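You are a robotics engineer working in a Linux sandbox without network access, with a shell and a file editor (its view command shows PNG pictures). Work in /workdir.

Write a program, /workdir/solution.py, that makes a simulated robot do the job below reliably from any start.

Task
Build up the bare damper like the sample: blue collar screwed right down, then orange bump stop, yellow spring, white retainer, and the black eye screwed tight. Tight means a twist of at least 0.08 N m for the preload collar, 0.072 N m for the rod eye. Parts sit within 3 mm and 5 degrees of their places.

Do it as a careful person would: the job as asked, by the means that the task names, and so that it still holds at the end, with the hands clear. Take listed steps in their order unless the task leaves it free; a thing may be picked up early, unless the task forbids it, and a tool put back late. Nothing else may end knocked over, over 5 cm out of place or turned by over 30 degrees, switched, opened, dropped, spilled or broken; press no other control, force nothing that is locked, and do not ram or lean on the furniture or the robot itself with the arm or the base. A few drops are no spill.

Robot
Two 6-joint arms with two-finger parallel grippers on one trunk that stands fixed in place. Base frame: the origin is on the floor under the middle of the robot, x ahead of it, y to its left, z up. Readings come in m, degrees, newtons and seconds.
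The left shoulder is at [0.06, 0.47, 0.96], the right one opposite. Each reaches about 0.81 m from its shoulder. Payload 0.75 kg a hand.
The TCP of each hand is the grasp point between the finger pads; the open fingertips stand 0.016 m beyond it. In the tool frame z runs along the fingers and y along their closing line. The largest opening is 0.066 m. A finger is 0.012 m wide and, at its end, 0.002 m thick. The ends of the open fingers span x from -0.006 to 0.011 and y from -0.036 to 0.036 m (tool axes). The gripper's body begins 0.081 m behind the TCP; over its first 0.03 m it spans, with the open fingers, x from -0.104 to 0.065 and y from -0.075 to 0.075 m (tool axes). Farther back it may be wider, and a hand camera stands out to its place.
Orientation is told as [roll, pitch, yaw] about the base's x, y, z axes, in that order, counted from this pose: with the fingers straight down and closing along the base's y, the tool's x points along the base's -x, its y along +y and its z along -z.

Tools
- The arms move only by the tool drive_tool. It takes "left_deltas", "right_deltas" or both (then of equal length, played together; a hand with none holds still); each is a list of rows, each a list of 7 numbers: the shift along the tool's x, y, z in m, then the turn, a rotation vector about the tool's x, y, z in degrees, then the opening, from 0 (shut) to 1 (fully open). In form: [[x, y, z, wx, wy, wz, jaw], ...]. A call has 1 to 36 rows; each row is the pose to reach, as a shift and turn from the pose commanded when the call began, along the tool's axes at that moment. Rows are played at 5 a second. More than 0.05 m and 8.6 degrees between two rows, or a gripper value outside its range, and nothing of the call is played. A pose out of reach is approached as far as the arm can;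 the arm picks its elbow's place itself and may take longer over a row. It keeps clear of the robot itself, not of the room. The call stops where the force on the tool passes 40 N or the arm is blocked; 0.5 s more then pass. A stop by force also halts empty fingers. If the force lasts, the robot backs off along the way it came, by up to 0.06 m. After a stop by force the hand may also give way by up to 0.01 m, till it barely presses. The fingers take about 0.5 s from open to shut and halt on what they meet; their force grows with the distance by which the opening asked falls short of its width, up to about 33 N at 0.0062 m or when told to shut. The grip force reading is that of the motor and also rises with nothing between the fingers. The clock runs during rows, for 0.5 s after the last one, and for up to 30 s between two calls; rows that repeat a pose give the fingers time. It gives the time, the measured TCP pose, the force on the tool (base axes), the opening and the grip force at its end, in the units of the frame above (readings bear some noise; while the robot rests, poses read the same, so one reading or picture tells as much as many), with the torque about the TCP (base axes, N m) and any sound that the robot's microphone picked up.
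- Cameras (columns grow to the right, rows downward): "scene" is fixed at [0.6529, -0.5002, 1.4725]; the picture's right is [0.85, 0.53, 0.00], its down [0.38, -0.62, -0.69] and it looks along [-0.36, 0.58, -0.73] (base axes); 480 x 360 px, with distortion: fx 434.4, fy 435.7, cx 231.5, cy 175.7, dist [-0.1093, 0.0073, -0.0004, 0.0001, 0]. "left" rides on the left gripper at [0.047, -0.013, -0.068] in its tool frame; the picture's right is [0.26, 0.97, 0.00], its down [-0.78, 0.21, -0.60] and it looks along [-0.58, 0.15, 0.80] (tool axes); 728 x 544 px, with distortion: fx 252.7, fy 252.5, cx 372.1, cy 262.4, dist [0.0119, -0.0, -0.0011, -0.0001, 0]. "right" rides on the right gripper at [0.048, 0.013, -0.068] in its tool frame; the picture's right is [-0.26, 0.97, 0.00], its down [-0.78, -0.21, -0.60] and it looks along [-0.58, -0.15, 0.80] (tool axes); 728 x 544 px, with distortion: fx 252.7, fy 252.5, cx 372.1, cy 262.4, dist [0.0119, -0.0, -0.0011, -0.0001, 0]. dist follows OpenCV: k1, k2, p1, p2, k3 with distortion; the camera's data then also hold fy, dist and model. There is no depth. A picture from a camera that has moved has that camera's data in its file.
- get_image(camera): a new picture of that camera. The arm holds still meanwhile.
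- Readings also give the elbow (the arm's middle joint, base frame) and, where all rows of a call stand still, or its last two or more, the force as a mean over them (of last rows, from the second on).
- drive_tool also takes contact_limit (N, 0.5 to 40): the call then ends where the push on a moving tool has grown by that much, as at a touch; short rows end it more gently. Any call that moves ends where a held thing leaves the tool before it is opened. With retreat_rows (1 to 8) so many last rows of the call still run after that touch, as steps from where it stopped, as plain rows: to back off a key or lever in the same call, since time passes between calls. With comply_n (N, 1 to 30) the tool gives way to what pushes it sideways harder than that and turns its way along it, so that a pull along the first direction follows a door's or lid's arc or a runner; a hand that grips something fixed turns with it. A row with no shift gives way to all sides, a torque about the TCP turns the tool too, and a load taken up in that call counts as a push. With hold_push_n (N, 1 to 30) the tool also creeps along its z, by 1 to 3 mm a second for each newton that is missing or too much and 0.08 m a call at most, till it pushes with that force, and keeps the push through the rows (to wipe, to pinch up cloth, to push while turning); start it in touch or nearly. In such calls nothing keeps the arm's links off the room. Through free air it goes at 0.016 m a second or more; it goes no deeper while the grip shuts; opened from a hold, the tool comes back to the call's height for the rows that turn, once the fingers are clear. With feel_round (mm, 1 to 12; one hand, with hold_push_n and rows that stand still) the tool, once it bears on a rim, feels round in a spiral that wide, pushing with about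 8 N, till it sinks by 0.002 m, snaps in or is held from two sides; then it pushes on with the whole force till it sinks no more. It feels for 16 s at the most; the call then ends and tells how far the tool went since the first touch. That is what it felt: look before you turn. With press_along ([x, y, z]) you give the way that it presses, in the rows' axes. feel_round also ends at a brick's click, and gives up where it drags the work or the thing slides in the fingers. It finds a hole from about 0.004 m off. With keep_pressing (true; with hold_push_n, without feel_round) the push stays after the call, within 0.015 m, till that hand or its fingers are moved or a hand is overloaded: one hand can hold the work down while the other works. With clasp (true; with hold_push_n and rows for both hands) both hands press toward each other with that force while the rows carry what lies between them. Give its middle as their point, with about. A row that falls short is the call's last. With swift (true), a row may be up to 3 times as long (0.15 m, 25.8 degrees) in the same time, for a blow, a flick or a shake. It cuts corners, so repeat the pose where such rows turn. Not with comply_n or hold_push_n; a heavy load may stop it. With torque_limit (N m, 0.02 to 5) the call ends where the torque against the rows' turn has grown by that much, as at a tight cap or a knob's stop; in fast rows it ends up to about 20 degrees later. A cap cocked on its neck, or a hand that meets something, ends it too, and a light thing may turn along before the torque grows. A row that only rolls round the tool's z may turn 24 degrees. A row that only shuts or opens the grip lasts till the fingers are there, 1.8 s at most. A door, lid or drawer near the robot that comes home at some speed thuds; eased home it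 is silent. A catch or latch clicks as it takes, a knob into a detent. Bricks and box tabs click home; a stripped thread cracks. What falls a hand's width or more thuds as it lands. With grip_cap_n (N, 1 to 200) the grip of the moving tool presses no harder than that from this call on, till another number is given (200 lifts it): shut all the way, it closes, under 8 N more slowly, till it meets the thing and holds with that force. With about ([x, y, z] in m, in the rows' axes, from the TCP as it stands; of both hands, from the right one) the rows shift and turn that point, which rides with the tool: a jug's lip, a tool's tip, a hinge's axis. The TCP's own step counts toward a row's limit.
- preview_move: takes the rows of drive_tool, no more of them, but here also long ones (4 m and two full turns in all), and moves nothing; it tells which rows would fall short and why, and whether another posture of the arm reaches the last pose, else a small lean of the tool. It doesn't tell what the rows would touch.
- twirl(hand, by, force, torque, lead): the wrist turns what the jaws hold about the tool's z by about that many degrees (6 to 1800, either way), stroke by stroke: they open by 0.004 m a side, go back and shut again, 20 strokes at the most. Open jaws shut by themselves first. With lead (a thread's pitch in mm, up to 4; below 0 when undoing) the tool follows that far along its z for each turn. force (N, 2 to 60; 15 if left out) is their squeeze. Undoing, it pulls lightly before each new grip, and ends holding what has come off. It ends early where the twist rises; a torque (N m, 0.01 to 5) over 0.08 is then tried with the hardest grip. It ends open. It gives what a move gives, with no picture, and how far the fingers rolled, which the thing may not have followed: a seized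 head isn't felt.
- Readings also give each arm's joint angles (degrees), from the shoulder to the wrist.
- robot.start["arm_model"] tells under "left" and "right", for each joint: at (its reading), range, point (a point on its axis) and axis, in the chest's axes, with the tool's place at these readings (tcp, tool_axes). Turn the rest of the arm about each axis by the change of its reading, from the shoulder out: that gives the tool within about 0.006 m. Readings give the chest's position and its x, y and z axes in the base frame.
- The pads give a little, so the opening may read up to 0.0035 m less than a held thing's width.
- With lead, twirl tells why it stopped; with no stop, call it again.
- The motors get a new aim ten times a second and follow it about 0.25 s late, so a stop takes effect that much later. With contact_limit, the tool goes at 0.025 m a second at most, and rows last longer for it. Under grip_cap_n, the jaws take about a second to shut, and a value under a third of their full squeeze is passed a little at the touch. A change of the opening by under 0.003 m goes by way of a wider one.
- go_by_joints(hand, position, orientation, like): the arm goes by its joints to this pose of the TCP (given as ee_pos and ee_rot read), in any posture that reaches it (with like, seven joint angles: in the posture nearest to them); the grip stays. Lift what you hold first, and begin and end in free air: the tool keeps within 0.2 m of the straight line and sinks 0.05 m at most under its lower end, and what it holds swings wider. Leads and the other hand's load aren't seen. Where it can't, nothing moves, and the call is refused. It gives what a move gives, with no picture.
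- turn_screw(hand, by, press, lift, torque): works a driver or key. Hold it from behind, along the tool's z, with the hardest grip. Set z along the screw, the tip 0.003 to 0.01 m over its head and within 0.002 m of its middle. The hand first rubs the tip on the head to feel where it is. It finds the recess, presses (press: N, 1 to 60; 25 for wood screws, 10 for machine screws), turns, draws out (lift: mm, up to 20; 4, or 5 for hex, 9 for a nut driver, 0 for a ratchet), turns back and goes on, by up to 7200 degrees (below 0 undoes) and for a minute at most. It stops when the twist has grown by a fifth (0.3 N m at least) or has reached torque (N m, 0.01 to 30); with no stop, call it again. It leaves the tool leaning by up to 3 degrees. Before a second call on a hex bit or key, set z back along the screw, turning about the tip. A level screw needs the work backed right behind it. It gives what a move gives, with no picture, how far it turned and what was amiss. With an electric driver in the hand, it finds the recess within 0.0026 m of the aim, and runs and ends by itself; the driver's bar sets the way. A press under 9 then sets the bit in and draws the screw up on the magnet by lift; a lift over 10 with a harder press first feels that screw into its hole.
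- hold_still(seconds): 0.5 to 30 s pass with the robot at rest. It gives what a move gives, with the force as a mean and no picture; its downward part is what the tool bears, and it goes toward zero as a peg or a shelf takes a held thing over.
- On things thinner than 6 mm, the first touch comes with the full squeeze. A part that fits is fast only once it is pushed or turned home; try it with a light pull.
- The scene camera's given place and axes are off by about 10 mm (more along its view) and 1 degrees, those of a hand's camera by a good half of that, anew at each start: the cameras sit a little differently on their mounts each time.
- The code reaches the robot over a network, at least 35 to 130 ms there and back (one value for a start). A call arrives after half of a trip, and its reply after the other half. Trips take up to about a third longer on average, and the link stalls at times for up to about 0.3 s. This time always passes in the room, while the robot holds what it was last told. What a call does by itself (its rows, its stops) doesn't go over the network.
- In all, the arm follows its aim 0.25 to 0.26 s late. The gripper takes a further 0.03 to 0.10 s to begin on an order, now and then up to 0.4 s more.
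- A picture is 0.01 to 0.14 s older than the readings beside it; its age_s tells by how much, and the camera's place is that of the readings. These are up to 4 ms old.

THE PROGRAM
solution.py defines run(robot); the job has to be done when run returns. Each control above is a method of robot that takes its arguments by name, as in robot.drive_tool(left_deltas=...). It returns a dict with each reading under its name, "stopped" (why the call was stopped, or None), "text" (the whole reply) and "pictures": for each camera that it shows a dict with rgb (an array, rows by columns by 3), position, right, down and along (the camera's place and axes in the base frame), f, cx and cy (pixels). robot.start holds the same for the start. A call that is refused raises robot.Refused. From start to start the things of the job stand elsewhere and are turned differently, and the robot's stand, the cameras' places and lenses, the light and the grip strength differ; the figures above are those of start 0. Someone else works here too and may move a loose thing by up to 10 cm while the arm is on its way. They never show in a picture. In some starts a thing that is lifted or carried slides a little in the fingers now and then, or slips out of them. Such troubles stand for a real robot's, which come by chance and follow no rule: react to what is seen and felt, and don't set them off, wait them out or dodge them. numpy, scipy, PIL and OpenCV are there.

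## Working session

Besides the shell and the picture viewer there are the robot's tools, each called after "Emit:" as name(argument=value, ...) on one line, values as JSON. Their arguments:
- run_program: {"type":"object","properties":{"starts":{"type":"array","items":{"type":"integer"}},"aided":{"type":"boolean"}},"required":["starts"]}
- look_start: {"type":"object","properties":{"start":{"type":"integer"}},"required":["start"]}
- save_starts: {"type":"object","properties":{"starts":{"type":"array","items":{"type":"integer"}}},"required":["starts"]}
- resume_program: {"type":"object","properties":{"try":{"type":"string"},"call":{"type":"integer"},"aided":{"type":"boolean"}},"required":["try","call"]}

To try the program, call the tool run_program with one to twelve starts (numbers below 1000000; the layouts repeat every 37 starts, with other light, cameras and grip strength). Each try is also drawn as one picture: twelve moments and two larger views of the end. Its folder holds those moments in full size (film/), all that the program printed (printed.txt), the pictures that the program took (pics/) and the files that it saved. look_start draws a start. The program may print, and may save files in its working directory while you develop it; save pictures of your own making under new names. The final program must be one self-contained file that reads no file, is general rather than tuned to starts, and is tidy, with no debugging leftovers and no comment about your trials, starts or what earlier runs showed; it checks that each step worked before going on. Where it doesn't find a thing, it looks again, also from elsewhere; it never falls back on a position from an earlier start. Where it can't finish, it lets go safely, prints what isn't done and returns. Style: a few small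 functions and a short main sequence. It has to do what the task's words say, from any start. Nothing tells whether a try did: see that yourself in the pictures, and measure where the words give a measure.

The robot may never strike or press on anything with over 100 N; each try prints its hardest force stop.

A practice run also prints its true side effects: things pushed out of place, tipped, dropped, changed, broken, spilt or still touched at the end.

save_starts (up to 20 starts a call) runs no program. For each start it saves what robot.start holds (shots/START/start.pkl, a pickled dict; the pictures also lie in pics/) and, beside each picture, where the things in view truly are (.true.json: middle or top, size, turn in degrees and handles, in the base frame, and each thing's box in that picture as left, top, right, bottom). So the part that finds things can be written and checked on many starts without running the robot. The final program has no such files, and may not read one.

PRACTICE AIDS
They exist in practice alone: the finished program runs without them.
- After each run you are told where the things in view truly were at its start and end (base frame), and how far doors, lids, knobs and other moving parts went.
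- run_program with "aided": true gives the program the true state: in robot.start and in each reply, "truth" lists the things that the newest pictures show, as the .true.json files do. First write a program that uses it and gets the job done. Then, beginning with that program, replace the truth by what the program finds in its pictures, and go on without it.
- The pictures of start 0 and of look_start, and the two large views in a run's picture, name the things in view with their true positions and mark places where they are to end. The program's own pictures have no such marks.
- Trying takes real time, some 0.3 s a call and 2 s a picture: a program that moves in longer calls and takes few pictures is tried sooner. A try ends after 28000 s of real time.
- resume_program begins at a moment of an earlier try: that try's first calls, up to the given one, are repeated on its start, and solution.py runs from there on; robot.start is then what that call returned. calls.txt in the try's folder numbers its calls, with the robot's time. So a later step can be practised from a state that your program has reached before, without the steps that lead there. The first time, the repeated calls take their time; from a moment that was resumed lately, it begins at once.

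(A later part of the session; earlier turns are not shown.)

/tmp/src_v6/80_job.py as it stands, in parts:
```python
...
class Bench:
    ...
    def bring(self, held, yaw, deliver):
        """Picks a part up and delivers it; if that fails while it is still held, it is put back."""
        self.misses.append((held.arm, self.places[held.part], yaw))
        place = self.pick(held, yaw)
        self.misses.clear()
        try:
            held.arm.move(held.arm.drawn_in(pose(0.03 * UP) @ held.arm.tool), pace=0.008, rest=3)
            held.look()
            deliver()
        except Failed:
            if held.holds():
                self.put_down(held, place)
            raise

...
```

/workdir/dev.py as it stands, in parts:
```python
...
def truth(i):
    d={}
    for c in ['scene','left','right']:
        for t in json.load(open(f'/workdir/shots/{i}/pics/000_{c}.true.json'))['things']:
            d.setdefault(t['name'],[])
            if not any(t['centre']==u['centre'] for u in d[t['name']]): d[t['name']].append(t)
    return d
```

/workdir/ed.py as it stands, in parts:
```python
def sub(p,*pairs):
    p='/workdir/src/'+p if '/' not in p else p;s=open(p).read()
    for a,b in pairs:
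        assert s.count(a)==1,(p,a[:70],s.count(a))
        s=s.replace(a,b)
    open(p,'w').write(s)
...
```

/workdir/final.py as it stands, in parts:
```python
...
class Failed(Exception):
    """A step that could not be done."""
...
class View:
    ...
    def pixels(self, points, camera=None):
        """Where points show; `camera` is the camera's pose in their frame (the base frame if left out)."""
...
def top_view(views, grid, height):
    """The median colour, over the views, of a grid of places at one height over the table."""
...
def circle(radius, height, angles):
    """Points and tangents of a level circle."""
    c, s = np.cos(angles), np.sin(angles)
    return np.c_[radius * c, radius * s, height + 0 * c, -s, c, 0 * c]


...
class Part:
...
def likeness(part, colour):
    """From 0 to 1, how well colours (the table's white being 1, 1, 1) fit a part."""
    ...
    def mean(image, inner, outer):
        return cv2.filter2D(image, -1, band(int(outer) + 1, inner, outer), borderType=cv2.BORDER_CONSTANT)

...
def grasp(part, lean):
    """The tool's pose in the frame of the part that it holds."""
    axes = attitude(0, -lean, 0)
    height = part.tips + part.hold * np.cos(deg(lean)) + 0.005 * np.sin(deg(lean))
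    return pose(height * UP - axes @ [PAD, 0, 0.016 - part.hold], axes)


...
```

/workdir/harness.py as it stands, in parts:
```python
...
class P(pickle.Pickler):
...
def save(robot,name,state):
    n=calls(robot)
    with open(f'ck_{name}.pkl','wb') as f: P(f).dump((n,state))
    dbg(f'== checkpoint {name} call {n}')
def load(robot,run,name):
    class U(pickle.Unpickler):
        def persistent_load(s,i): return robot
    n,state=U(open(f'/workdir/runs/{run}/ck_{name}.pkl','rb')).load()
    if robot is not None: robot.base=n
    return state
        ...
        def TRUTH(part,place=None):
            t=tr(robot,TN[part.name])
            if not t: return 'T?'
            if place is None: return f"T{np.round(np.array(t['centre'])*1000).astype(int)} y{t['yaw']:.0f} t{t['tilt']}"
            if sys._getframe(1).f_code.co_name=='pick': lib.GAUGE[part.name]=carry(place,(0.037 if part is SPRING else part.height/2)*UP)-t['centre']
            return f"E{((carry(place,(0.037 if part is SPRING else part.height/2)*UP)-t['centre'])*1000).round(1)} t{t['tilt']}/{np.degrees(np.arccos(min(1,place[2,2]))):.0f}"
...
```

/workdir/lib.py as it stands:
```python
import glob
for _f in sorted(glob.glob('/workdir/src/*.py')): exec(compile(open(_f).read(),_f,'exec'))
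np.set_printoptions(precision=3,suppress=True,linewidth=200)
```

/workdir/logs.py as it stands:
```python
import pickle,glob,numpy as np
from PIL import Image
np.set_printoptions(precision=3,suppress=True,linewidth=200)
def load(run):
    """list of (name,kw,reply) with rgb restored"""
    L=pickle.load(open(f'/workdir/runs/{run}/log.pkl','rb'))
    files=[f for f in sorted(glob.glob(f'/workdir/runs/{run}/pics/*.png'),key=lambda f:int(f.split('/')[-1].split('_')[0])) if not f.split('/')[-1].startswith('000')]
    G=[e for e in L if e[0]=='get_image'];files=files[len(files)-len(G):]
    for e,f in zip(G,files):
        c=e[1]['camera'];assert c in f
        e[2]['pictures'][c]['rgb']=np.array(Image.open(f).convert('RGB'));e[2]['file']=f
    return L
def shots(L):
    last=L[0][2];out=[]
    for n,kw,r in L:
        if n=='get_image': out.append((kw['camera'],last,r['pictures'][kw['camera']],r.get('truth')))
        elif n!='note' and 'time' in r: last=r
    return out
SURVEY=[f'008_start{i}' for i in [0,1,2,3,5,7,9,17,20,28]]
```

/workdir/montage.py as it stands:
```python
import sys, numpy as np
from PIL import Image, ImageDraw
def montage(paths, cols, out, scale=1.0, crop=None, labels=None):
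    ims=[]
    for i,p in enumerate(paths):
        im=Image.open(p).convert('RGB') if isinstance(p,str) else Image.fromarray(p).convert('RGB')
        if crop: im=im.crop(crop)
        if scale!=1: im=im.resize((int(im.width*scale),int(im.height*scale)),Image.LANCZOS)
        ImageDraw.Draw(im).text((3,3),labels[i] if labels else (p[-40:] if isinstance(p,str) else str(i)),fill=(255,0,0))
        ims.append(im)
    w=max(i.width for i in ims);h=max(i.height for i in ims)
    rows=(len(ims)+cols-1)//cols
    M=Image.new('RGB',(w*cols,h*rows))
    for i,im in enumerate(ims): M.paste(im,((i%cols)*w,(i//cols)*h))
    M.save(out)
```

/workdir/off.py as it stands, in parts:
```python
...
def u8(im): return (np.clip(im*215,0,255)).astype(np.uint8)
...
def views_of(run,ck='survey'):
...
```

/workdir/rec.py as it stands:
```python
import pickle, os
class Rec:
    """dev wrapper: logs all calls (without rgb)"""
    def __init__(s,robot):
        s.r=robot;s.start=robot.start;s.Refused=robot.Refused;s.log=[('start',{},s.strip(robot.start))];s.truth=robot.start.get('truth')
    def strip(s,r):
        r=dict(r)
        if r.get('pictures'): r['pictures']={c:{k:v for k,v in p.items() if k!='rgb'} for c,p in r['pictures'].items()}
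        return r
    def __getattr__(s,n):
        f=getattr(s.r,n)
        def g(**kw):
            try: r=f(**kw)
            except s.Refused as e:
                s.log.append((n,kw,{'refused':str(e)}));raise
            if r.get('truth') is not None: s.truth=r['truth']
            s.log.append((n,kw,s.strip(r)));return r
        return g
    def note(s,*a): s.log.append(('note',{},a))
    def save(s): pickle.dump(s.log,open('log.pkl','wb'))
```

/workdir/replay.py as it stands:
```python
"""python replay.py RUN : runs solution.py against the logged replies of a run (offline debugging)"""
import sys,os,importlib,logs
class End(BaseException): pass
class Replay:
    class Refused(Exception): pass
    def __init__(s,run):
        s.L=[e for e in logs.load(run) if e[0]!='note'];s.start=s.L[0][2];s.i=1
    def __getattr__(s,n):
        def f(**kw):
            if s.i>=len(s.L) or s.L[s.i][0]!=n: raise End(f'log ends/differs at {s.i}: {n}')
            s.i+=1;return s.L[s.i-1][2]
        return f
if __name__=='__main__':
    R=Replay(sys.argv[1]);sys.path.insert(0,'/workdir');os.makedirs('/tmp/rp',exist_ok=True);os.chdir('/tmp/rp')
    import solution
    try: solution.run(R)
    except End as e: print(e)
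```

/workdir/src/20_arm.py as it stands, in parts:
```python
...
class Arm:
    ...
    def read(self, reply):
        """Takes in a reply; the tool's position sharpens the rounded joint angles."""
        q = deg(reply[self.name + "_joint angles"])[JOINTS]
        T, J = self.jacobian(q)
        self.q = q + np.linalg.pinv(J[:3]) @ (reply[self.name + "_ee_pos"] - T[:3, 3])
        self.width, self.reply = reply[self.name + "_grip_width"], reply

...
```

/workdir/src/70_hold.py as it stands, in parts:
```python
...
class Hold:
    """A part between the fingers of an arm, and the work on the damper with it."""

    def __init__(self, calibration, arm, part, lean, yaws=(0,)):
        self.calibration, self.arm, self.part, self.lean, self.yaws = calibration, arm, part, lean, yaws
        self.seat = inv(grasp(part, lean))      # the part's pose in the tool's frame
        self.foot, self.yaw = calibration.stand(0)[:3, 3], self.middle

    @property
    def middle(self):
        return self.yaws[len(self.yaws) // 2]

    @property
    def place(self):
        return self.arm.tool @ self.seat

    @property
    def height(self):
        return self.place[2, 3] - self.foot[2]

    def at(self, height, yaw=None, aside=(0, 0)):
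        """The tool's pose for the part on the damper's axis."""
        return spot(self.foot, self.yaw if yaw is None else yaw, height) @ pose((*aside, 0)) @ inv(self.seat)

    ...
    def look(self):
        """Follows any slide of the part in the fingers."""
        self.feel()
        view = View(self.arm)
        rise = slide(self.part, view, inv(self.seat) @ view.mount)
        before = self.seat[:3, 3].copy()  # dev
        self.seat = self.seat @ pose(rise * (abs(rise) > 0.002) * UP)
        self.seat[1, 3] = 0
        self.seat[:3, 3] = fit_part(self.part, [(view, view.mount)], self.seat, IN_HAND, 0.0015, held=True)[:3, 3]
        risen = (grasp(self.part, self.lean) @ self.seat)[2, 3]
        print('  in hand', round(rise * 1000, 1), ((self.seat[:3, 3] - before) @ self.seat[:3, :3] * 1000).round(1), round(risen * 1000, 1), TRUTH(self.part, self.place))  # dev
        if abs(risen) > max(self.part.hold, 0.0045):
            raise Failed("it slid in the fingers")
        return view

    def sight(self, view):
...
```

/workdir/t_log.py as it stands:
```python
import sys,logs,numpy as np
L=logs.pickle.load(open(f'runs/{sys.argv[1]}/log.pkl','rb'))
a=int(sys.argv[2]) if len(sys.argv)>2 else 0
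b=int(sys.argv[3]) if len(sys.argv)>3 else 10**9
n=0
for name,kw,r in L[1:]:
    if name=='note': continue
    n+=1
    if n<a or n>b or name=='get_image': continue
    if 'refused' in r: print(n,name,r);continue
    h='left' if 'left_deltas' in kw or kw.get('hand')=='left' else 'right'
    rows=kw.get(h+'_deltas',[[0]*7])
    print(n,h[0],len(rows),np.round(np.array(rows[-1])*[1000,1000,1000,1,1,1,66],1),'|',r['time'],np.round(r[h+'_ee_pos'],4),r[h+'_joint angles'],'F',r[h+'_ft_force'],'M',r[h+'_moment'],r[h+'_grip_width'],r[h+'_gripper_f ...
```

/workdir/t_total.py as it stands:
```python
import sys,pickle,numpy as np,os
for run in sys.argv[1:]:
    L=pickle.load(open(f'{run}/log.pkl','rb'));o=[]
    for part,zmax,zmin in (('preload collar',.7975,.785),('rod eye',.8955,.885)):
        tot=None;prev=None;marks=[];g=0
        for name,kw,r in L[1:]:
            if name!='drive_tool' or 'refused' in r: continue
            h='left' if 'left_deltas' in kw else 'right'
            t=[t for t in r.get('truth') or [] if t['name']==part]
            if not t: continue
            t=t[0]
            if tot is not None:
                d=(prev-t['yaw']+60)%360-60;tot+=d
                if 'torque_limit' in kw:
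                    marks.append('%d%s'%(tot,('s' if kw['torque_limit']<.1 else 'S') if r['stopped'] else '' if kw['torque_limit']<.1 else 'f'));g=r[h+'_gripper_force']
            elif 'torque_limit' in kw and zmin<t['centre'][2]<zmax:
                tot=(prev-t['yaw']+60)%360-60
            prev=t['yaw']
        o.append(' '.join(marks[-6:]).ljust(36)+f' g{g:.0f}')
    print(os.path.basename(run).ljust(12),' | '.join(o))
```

```bash
cd /workdir && cat > t_stats.py <<'EOF'
import sys,glob,re,numpy as np
for pre in sys.argv[1:]:
    G=[];P=[];S=[]
    for d in sorted(glob.glob(f'runs/{pre}_*')):
        t=open(d+'/dbg.txt').read()
        for m in re.finditer(r'grip \[(.*?)\]',t): G.append(np.array(m.group(1).split(),float)[:3])
        for part in re.split(r'\n(?=[a-z ]+ plan )',t)[1:]:
            name=part.split(' plan')[0];L=re.findall(r'peck \[(.*?)\] \[(.*?)\] \[(.*?)\]',part)
            if L: P.append((name.split()[-1],len({l[:2] for l in L})));S+=[np.array(l[2].split(),float)[:2]-np.array(l[0].split(),float) for l in {l[:2]:l for l in L}.values()]
    G=np.array(G);S=np.array(S)
    print(pre,'grip xy',np.percentile(np.hypot(*G[:,:2].T),[50,90,100]).round(1),'z',np.percentile(G[:,2],[0,10,50,90,100]).round(1),'landing',np.percentile(np.hypot(*S.T),[50,90,100]).round(1))
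    print('   pecks',{k:sorted(n for a,n in P if a==k) for k in('collar','stop','spring','retainer','eye')})
EOF
python t_stats.py 034 035 036 037; python t_total.py runs/037_* | cut -c1-150; grep -h "seen" runs/037*/dbg.txt | cut -c1-60 | sort | awk '{print $2,$3}' | tr '\n' ';'
```

```text
034 grip xy [1.  2.1 5.1] z [-2.1 -0.7  0.2  1.2  1.4] landing [0.7 2.1 3.9]
   pecks {'collar': [1, 1, 1, 1, 1, 1, 1, 1], 'stop': [1, 1, 1, 1, 1, 1, 1, 1, 1], 'spring': [1, 1, 1, 1, 1, 1, 1, 1], 'retainer': [1, 1, 1, 1, 1, 1, 1, 4], 'eye': [1, 1, 1, 1, 1, 1, 1, 2]}
035 grip xy [0.8 2.  2.6] z [-1.1 -0.7  0.1  0.9  1.5] landing [0.8 2.1 3.3]
   pecks {'collar': [1, 1, 1, 1, 1, 1, 1, 1], 'stop': [1, 1, 1, 1, 1, 1, 2, 3], 'spring': [1, 1, 1, 1, 1, 1, 1, 1], 'retainer': [1, 1, 1, 1, 2, 3, 3, 5], 'eye': [1, 1, 1, 1, 1, 1, 1, 2]}
036 grip xy [1.1 2.2 5.9] z [-3.4 -0.7  0.   0.6  1.5] landing [0.8 2.4 2.9]
   pecks {'collar': [1, 1, 1, 1, 1, 1, 1, 1], 'stop': [1, 1, 1, 1, 2, 2, 2, 4], 'spring': [1, 1, 1, 1, 1, 1, 1, 1], 'retainer': [1, 1, 1, 2, 2, 2, 2, 2], 'eye': [1, 1, 1, 1, 1, 2, 2, 4]}
037 grip xy [0.8 1.5 2.3] z [-1.1 -0.7  0.   0.9  3.4] landing [0.7 1.4 2.3]
   pecks {'collar': [1, 1, 1, 1, 1, 1, 1, 1], 'stop': [1, 1, 1, 1, 1, 1, 1], 'spring': [1, 1, 1, 1, 1, 1, 1], 'retainer': [1, 1, 1, 1, 1, 1, 3], 'eye': [1, 1, 1, 1, 1, 1, 5]}
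037_start100 1441s 1441S 1441f 1441S 1441f 1441S  g32 | 1490s 1501S 1521f 1521S 1532f 1541S  g32
037_start101 1439s 1439f 1439S 1439S 1439f 1439S  g33 | 1432s 1463f 1476S 1490S 1491f 1513S  g33
037_start87  1442f 1442S 1441f 1419f 1424f 1442f  g33 | 1519f 1520S 1519f 1497f 1502f 1524f  g33
037_start95  1441f 1441S 1441f 1422f 1441f 1441S  g33 | 1518f 1527S 1528f 1510f 1529f 1533S  g33
037_start96  1453s 1453f 1453f 1453S 1453f 1453S  g33 | 1445s 1489f 1498f 1512S 1539f 1552S  g33
037_start97  7426 7487 7547 7604 7664 7724        g28 |                                      g0
037_start98  1440f 1440S 1440f 1422f 1440f 1440S  g33 | 1529f 1535S 1535f 1516f 1539f 1560S  g33
037_start99  1440f 1440f 1440f 1440f 1434f 1440S  g32 | 1610f 1611f 1611f 1610f 1603f 1611S  g32
True -0.3;True -0.3;True -0.3;True -0.3;True -0.3;True -0.5;True -0.5;True -0.5;True -0.5;True -0.5;True -0.8;True -0.8;True -0.8;True -0.8;True -1.0;True -1.0;True -1.0;True -1.0;True -1.0;True -1.3;True -1.3;True -1.3;True -1.5;True -1.5;True 0.0;True 0.0;True 0.0;True 0.3;True 0.3;True 0.3;True 0.5;True 0.5;True 0.8;True 1.3;True 1.3;
```

```bash
cd /workdir && cat t_total.py; sed -n '/black rod eye plan/,$p' runs/037_start99/dbg.txt | cut -c1-150
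```

```text
import sys,pickle,numpy as np,os
for run in sys.argv[1:]:
    L=pickle.load(open(f'{run}/log.pkl','rb'));o=[]
    for part,zmax,zmin in (('preload collar',.7975,.785),('rod eye',.8955,.885)):
        tot=None;prev=None;marks=[];g=0
        for name,kw,r in L[1:]:
            if name!='drive_tool' or 'refused' in r: continue
            h='left' if 'left_deltas' in kw else 'right'
            t=[t for t in r.get('truth') or [] if t['name']==part]
            if not t: continue
            t=t[0]
            if tot is not None:
                d=(prev-t['yaw']+60)%360-60;tot+=d
                if 'torque_limit' in kw:
                    marks.append('%d%s'%(tot,('s' if kw['torque_limit']<.1 else 'S') if r['stopped'] else '' if kw['torque_limit']<.1 else 'f'));g=r[h+'_gripper_force']
            elif 'torque_limit' in kw and zmin<t['centre'][2]<zmax:
                tot=(prev-t['yaw']+60)%360-60
            prev=t['yaw']
        o.append(' '.join(marks[-6:]).ljust(36)+f' g{g:.0f}')
    print(os.path.basename(run).ljust(12),' | '.join(o))
black rod eye plan 0.68 right 25 92 [-19. 111.]
  place [0.99] E[-3.3  2.9 -0.6] t0/0
  place [0.99 0.93] E[-3.3  2.3  0.8] t0/0
  place [0.99 0.93 0.94] E[-3.3  2.2  0.9] t0/0
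  grip [-0.1 -0.  -0.4  6.8 -7.6  4.3] 0.0134
  in hand 0.0 [ 0.3  0.1 -0.5] -0.8 E[-2.5  3.3  0.3] t0/0
  in hand -1.5 [-0.4 -0.3 -0.7] -1.5 E[-1.1  3.6 -0.9] t0/0
  peck [0. 0.] [  1.   -1.3 139.4] [  0.   -0.1 132.7]
  peck [0. 0.] [  1.   -1.3 139.4] [  0.3  -0.1 132.4]
  peck [0. 0.] [  1.   -1.3 139.4] [  0.2  -0.2 128.1]
  sway 0.6 [  0.2  -0.3 127.4] T[485 -40 894] y111 t0
  down [ -0.1  -0.1 129.2] T[485 -40 895] y111 t0
  stroke 0 0 [  0.3  -0.1 128.3] 65 4.0 0.0134  T[485 -40 894] y46 t1
  stroke 1 0 [ -0.2   0.3 128.4] 130 3.7 0.0135  T[485 -40 893] y-82 t0
  stroke 2 0 [  0.3   0.1 129.1] 130 3.3 0.0128  T[485 -40 892] y156 t0
  stroke 3 0 [  0.7  -0.  127.9] 130 2.9 0.0129  T[485 -40 892] y25 t0
  stroke 4 0 [  0.8  -0.3 127.7] 130 2.6 0.0127  T[485 -40 892] y-108 t0
  stroke 5 0 [ -0.    0.5 127.6] 130 2.2 0.0131  T[485 -40 891] y118 t0
  stroke 6 0 [ -0.2   0.1 128. ] 130 1.9 0.0128  T[485 -40 891] y-17 t0
  stroke 7 0 [ -0.1   0.  127.6] 130 1.5 0.0132  T[485 -40 890] y-149 t0
  stroke 8 0 [  0.2   0.1 126.5] 130 1.1 0.0129  T[485 -40 890] y73 t0
  stroke 9 0 [  0.7   0.1 126.7] 130 0.8 0.0131  T[485 -40 890] y-62 t0
  stroke 10 0 [  0.8  -0.1 125.9] 130 0.4 0.0128  T[485 -40 889] y163 t0
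  stroke 11 0 [ -0.2   0.1 125. ] 129 0.1 0.013  T[485 -40 889] y31 t0
  stroke 12 1 [  0.2  -1.4 125.5] 17 0.0 0.0132 stop T[485 -40 889] y11 t0
  stroke 13 2 [ -0.    0.9 126.3] 15 -0.0 0.0133 stop T[485 -40 889] y4 t0
  stroke 14 3 [  0.8   0.7 125.4] 49 -0.2 0.0131  T[485 -40 889] y-25 t0
  stroke 15 4 [  0.    0.8 126.3] 12 -0.2 0.0134 stop T[485 -40 889] y-28 t0
  stroke 16 5 [  0.5   0.1 125.6] 49 -0.3 0.013  T[485 -40 889] y-33 t0
  seen True -0.5 1.6 T[485 -40 889] y-33 t0
head plan right 35 [-24. 116.]
  head 0.0122 0.0127 92  T[485 -40 889] y-33 t0 T[485 -40 889] y-55 t0
  head 0.0127 0.0147 67  T[485 -40 889] y-55 t0 T[485 -40 889] y-57 t0
  head 0.0146 0.0139 40  T[485 -40 889] y-57 t0 T[485 -40 889] y-58 t0
  head 0.014 0.0144 16  T[485 -40 889] y-58 t0 T[485 -40 889] y-59 t0
  head 0.0145 0.0145 -9  T[485 -40 889] y-59 t0 T[485 -40 889] y-60 t0
  head 0.0141 0.0124 -25  T[485 -40 889] y-60 t0 T[485 -40 889] y-60 t0
head plan left 35 [-95.  -5.]
  head 0.0147 0.0111 -30  T[485 -40 889] y-59 t0 T[485 -40 889] y-59 t0
  head 0.0111 0.0066 -54  T[485 -40 889] y-58 t0 T[485 -40 889] y-52 t0
  head 0.0067 0.0067 -63 stop T[485 -40 889] y-52 t0 T[485 -40 889] y-60 t0
The damper is built up.
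```

```bash
cd /workdir && cat off.py | head -60; cat t_stock.py | head -40
```

```text
from lib import *
import logs,time,pickle,sys
from montage import montage
class Fake:
    def __init__(s,start): s.start=start
def replay(run):
    L=logs.load(run);R=Fake(L[0][2]);arms=[Arm(R,'right'),Arm(R,'left')];vs=[]
    for h,r,p,t in logs.shots(L):
        a=arms[h=='left'];a.read(r);v=View(a,p);v.truth=t;vs.append(v)
    return L,arms,vs
def u8(im): return (np.clip(im*215,0,255)).astype(np.uint8)
def show(view,pts,sc=5,box=None,pad=12,cols=((255,0,0),(0,255,0),(0,255,255))):
    if box is None:
        al=np.vstack(pts);lo=al.min(0)-pad;hi=al.max(0)+pad;box=(max(0,int(lo[0])),max(0,int(lo[1])),min(728,int(hi[0])),min(544,int(hi[1])))
    im=cv2.resize(view.rgb[box[1]:box[3],box[0]:box[2]].astype(np.uint8),None,fx=sc,fy=sc,interpolation=cv2.INTER_CUBIC)
    for P,c in zip(pts,cols):
        for u in P: cv2.circle(im,tuple(((u+.5-box[:2])*sc-.5).round().astype(int).tolist()),1,c,-1)
    return im
def pe(e): return f'{np.degrees(e[:6]).round(2)} {(e[6:9]*1000).round(1)} {np.degrees(e[9:]).round(2)}'
def views_of(run,ck='survey'):
    "bench at a checkpoint and all views of the run (calibrated), each with .n (call number), .truth, .file"
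    import harness
    b=harness.load(None,run,ck);L=logs.load(run);vs=[];last=L[0][2];n=0
    for name,kw,r in L[1:]:
        if name=='note': continue
        n+=1
        if name=='get_image':
            a=b.arms[kw['camera']=='left'];a.read(last);v=View(a,r['pictures'][kw['camera']]);v.n=n;v.truth={t['name']:t for t in r.get('truth') or []};v.file=r['file'];vs.append(v)
        elif 'time' in r: last=r
    return b,vs
import sys
from harness import *
from off import *
run=sys.argv[1]
b=load(None,run,'survey')
views=b.calibration.views
top=top_view(views,GRID,0.009)
part=RETAINER
s,p=rank_places(part,views,top,b.calibration.stands)[0]
ims=[]
for v in views:
    cam=inv(p)@v.camera
    a=agreement(part,v,cam)
    print(a,norm(cam[:3,3]).round(2))
    if a is not None: ims.append(show(v,[v.pixels(outline(part,cam[:3,3])[:,:3],cam)],sc=5,pad=8))
montage(ims,6,'view/m1.png')
```

```bash
cd /workdir && cat > t_clutter.py <<'EOF'
import sys
from harness import *
from off import *
from PIL import Image
ims=[]
for run in sys.argv[1:]:
    b,vs=views_of(run)
    top=top_view(vs[:16],GRID,0.009)
    im=u8(top).copy()
    old=(cv2.blur(top[...,0],(5,5))<0.5)&(top[...,0]>0)
    grey=top.mean(axis=2)
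    rough=np.sqrt(abs(cv2.blur(grey**2,(7,7))-cv2.blur(grey,(7,7))**2))
    new=((cv2.blur(likeness(RETAINER,top),(5,5))<0.5)|(rough>0.08))&(top[...,0]>0)
    im=cv2.resize(im,None,fx=1.5,fy=1.5)
    for i in range(0,top.shape[0],8):
        for j in range(0,top.shape[1],8):
            if old[i,j]: cv2.circle(im,(int(j*1.5),int(i*1.5)),1,(255,0,0),-1)
            elif new[i,j]: cv2.circle(im,(int(j*1.5),int(i*1.5)),2,(0,200,0),-1)
    ims.append(im[::-1,::-1][:520])
Image.fromarray(np.vstack(ims)).save('/tmp/v.png')
EOF
python t_clutter.py 037_start97 037_start87
```

```text
(no output)
```

View /tmp/v.png

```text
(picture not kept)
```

```bash
cd /workdir; python t_log.py 037_start97 88 101 | cut -c1-215; python - <<'EOF'
import pickle,numpy as np
L=pickle.load(open('/workdir/runs/037_start97/log.pkl','rb'));n=0
for name,kw,r in L[1:]:
    if name=='note': continue
    n+=1
    if n in(92,97): 
        for t in r.get('truth') or []:
            if 'shock' in t['name'] or 'collar' in t['name']: print(n,{k:v for k,v in t.items() if k!='box'})
EOF
```

```text
89 l 12 [  41.1   81.5 -134.7  -13.6   34.8  -39.9   66. ] | 217.9 [0.258 0.38  1.048] [26.6, -28.9, 0.0, 119.7, -2.3, 86.3, 23.9] F [-5.6, 1.9, -6.4] M [-0.06, -0.31, 0.01] 0.0661 0.1  
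90 r 1 [-0.2 -0.3  1.2 -0.1  0.2 -0.2 66. ] | 218.7 [ 0.244 -0.386  1.05 ] [23.4, -28.5, 0.0, 118.8, 1.2, 91.6, 26.9] F [0.7, 1.2, 1.4] M [-0.08, 0.14, 0.0] 0.0656 0.0  
91 r 22 [-311.5  292.5   89.9  -17.7  -20.   -80.8   66. ] | 223.7 [ 0.567 -0.111  0.947] [29.2, 52.4, 0.0, 31.2, 19.6, 82.7, -49.1] F [-18.1, -9.4, -3.4] M [0.06, -0.22, -0.08] 0.0656 0.0  
92 r 9 [ 35.  -14.4  97.5  -0.3  -0.2   0.4  66. ] | 226.1 [ 0.579 -0.102  0.847] [29.2, 59.4, 0.0, 37.0, 21.2, 70.7, -54.1] F [1.6, 1.5, 3.6] M [-0.19, 0.15, 0.11] 0.0656 0.0  
94 r 12 [17.5 -7.5 42.6  0.3 -0.3  0.2 51.6] | 229.2 [ 0.584 -0.102  0.797] [28.8, 64.2, 0.0, 37.1, 22.4, 66.1, -56.3] F [2.8, 2.1, 3.0] M [-0.21, 0.18, 0.12] 0.0518 0.0  
96 r 6 [ 9.2  1.2 20.  -0.1  0.3  0.1 51.6] | 231.2 [ 0.584 -0.103  0.778] [28.8, 65.3, 0.0, 38.7, 22.7, 63.3, -56.8] F [-9.4, -5.7, 2.2] M [0.07, -0.09, -0.08] 0.0516 0.1  
98 r 3 [-0.2 -1.3  3.3  0.1 -0.1 -0.1 51.6] | 232.6 [ 0.584 -0.103  0.772] [28.9, 66.3, 0.0, 37.6, 22.5, 63.5, -56.6] F [-17.8, -9.5, 2.5] M [0.16, -0.16, -0.1] 0.0516 0.1  
99 r 3 [ 3.8  2.3  3.2 -0.5  0.5  0.3 51.6] | 233.7 [ 0.583 -0.104  0.769] [28.8, 66.3, 0.0, 38.2, 22.7, 63.3, -57.0] F [-2.0, -1.3, 4.4] M [-0.11, -0.18, 0.0] 0.0519 0.3  
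100 r 2 [ 0.  0.  0.  0.  0. -0.  0.] | 234.9 [ 0.583 -0.104  0.769] [28.8, 66.3, 0.0, 38.2, 22.6, 63.3, -56.9] F [-5.4, -5.2, 4.6] M [0.06, -0.13, -0.04] 0.0332 28.4  
101 r 9 [-32.9  -3.7 -60.    2.5  -2.1  -1.2   0. ] | 237.3 [ 0.584 -0.104  0.803] [28.8, 63.3, 0.0, 37.5, 21.8, 66.7, -55.5] F [1.5, 1.5, -6.0] M [0.17, -0.2, -0.06] 0.0332 27.6  
92 {'name': 'preload collar', 'centre': [0.583, -0.1, 0.754], 'size': [0.033, 0.033, 0.009], 'yaw': 69.0, 'tilt': 180, 'foot_top_z': [0.75, 0.759]}
92 {'name': 'shock absorber rod', 'centre': [0.542, -0.1, 0.757], 'handles': [[0.558, -0.1, 0.757]], 'moves': 'slides', 'axis': [-1.0, 0.0, 0.0], 'now': -0.0, 'shut_open': [0.0, 0.011]}
92 {'name': 'shock absorber rod', 'centre': [0.542, -0.065, 0.757], 'handles': [[0.558, -0.065, 0.757]], 'moves': 'slides', 'axis': [-1.0, 0.0, 0.0], 'now': -0.0, 'shut_open': [0.0, 0.011]}
92 {'name': 'model shock absorber', 'centre': [0.517, -0.1, 0.757], 'size': [0.014, 0.035, 0.014], 'yaw': -90.0, 'tilt': 0, 'foot_top_z': [0.75, 0.764]}
92 {'name': 'model shock absorber', 'centre': [0.517, -0.065, 0.757], 'size': [0.014, 0.035, 0.014], 'yaw': -90.0, 'tilt': 0, 'foot_top_z': [0.75, 0.764]}
97 {'name': 'preload collar', 'centre': [0.583, -0.1, 0.754], 'size': [0.033, 0.033, 0.009], 'yaw': 69.0, 'tilt': 180, 'foot_top_z': [0.75, 0.759]}
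97 {'name': 'shock absorber rod', 'centre': [0.542, -0.1, 0.757], 'handles': [[0.558, -0.1, 0.756]], 'moves': 'slides', 'axis': [-1.0, 0.0, 0.09], 'now': -0.0, 'shut_open': [0.0, 0.011]}
97 {'name': 'shock absorber rod', 'centre': [0.542, -0.065, 0.757], 'handles': [[0.558, -0.065, 0.757]], 'moves': 'slides', 'axis': [-1.0, 0.0, 0.0], 'now': -0.0, 'shut_open': [0.0, 0.011]}
97 {'name': 'model shock absorber', 'centre': [0.517, -0.1, 0.76], 'size': [0.014, 0.035, 0.014], 'yaw': -90.0, 'tilt': 5, 'foot_top_z': [0.751, 0.768]}
97 {'name': 'model shock absorber', 'centre': [0.517, -0.065, 0.757], 'size': [0.014, 0.035, 0.014], 'yaw': -90.0, 'tilt': 0, 'foot_top_z': [0.75, 0.764]}
```

```bash
cd /workdir && python - <<'EOF'
from off import *
from PIL import Image
b,vs=views_of('037_start97')
print([v.n for v in vs if 30<v.n<105])
sel=[v for v in vs if 88<v.n<101][:4]
print([v.n for v in sel])
ims=[cv2.resize(v.rgb[120:470,150:580],None,fx=1.3,fy=1.3,interpolation=cv2.INTER_CUBIC) for v in sel]
Image.fromarray(np.vstack([np.hstack(ims[:2]),np.hstack(ims[2:4])])).save('/tmp/v.png')
EOF
```

```text
[32, 34, 39, 41, 43, 47, 52, 57, 59, 61, 63, 65, 67, 69, 71, 74, 76, 78, 80, 82, 84, 86, 88, 93, 95, 97, 102]
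[93, 95, 97]Traceback (most recent call last):
  File "<stdin>", line 8, in <module>
    return _nx.concatenate(arrs, 0, dtype=dtype, casting=casting)
           ~~~~~~~~~~~~~~~^^^^^^^^^^^^^^^^^^^^^^^^^^^^^^^^^^^^^^^
ValueError: all the input array dimensions except for the concatenation axis must match exactly, but along dimension 1, the array at index 0 has size 1118 and the array at index 1 has size 559
```

```bash
cd /workdir && python - <<'EOF'
from off import *
from PIL import Image
b,vs=views_of('037_start97')
sel=[v for v in vs if v.n in(93,97)]
ims=[cv2.resize(v.rgb[150:470,170:560],None,fx=1.5,fy=1.5,interpolation=cv2.INTER_CUBIC) for v in sel]
Image.fromarray(np.hstack(ims)).save('/tmp/v.png')
EOF
```

```text
(no output)
```

View /tmp/v.png

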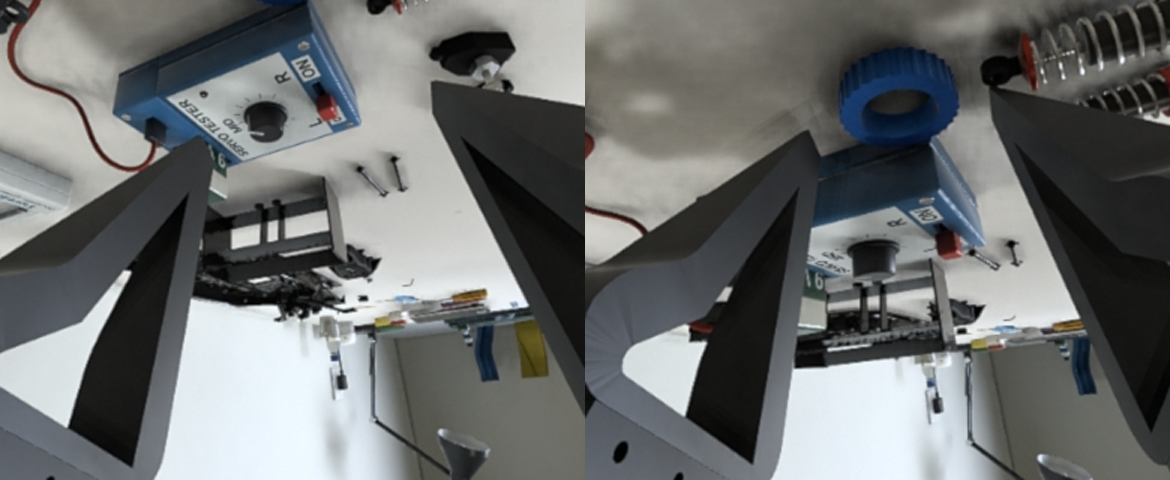

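```bash
cd /workdir && python - <<'EOF'
from off import *
from PIL import Image
b,vs=views_of('037_start97')
ims=[]
for v in vs:
    if v.n in(43,47,97,102):
        c=v.pixels(np.array(v.truth['preload collar']['centre'])+[0,0.008,0]).round().astype(int)
        ims.append(cv2.resize(v.rgb[c[1]-60:c[1]+60,c[0]-60:c[0]+60],None,fx=2.6,fy=2.6,interpolation=cv2.INTER_CUBIC))
Image.fromarray(np.hstack(ims)).save('/tmp/v.png')
EOF
```

```text
(no output)
```

View /tmp/v.png

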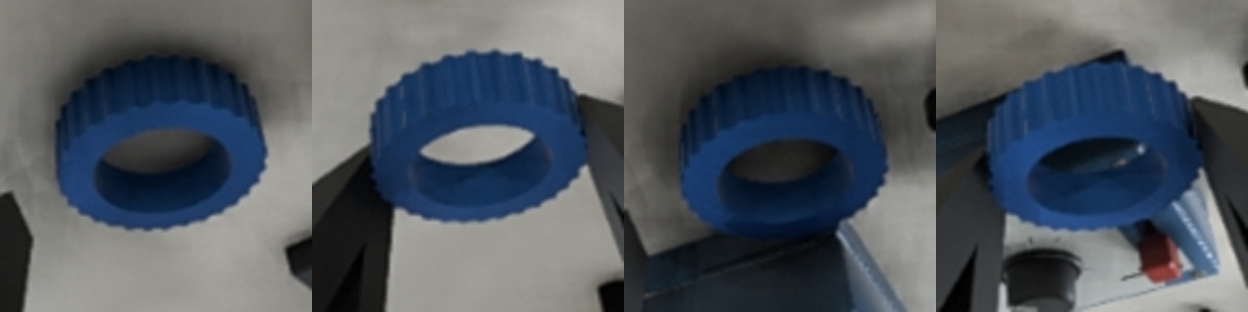

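```bash
cd /workdir && python - <<'EOF'
import glob,re,numpy as np,collections
A=collections.defaultdict(list);B=collections.defaultdict(list)
for d in sorted(glob.glob('runs/03[03-7]_*')):
    t=open(d+'/dbg.txt').read()
    for part in re.split(r'\n(?=[a-z ]+ (?:plan|set out) )',t)[1:]:
        name=re.split(' plan| set',part)[0];L=re.findall(r'in hand (\S+) \[.*?\] (\S+) ',part)
        if L: A[name].append(float(L[0][1]))
        if len(L)>1: B[name].append(float(L[1][1])-float(L[0][1]))
for k in A: print(k,len(A[k]),'first',np.sort(A[k])[:7],np.sort(A[k])[-3:],'| change at damper',np.sort(B[k])[:6],np.sort(B[k])[-2:])
EOF
```

```text
blue collar 55 first [-1.3 -0.6 -0.5 -0.4 -0.3 -0.3 -0.1] [2.  2.1 2.1] | change at damper [-4.6 -1.2 -0.6 -0.6 -0.5 -0.5] [0.8 0.9]
orange bump stop 48 first [-2.4 -1.2 -0.9 -0.5 -0.5 -0.3 -0.3] [2.  2.2 2.7] | change at damper [-2.  -1.2 -0.9 -0.9 -0.7 -0.6] [2.3 3. ]
yellow spring 50 first [-21.2 -15.4 -13.3  -8.   -2.1  -1.9  -1.5] [2.2 2.7 3.5] | change at damper [-3.8 -3.  -2.7 -1.3 -1.1 -1.1] [1.8 6.6]
white retainer 49 first [-2.2 -1.  -0.8 -0.7 -0.5 -0.5 -0.4] [1.  1.2 1.3] | change at damper [-3.8 -2.7 -1.1 -0.9 -0.9 -0.8] [0.4 0.6]
black rod eye 50 first [-1.6 -0.8 -0.6 -0.5 -0.4 -0.4 -0.4] [1.6 2.3 2.4] | change at damper [-1.5 -1.1 -0.9 -0.9 -0.9 -0.7] [1.  1.3]
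```

```bash
cd /workdir && cat > /tmp/e.py <<'EOF'
import sys; sys.path.insert(0,'/workdir')
from ed import *
sub('70_hold.py',
("""        risen = (grasp(self.part, self.lean) @ self.seat)[2, 3]
        print('  in hand', round(rise * 1000, 1), ((self.seat[:3, 3] - before) @ self.seat[:3, :3] * 1000).round(1), round(risen * 1000, 1), TRUTH(self.part, self.place))  # dev
        if abs(risen) > max(self.part.hold, 0.0045):
            raise Failed("it slid in the fingers")
        return view
""","""        print('  in hand', round(rise * 1000, 1), ((self.seat[:3, 3] - before) @ self.seat[:3, :3] * 1000).round(1), round(self.risen * 1000, 1), TRUTH(self.part, self.place))  # dev
        return view
"""),
("""    def at(self, height, yaw=None""","""    @property
    def risen(self):
        \"\"\"How much higher the part sits in the fingers than it was meant to.\"\"\"
        return (grasp(self.part, self.lean) @ self.seat)[2, 3]

    def at(self, height, yaw=None"""))
sub('80_job.py',
("""            held.look()
            deliver()
""","""            held.look()
            if held.risen < -0.75 * held.part.hold:
                raise Failed("it slid in the fingers")
            deliver()
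"""))
EOF
python /tmp/e.py && python build.py solution.py && awk 'length>120' solution.py; grep -n "print(" solution.py
```

```text
solution.py 1382 lines
1363:                print(f"The {part.name}: {trouble}.")
1376:        print("The damper is built up.")
1378:        print(f"Stopped: {trouble}. Not done: {', '.join(part.name for part in PARTS[len(bench.mounted):])}.")
```

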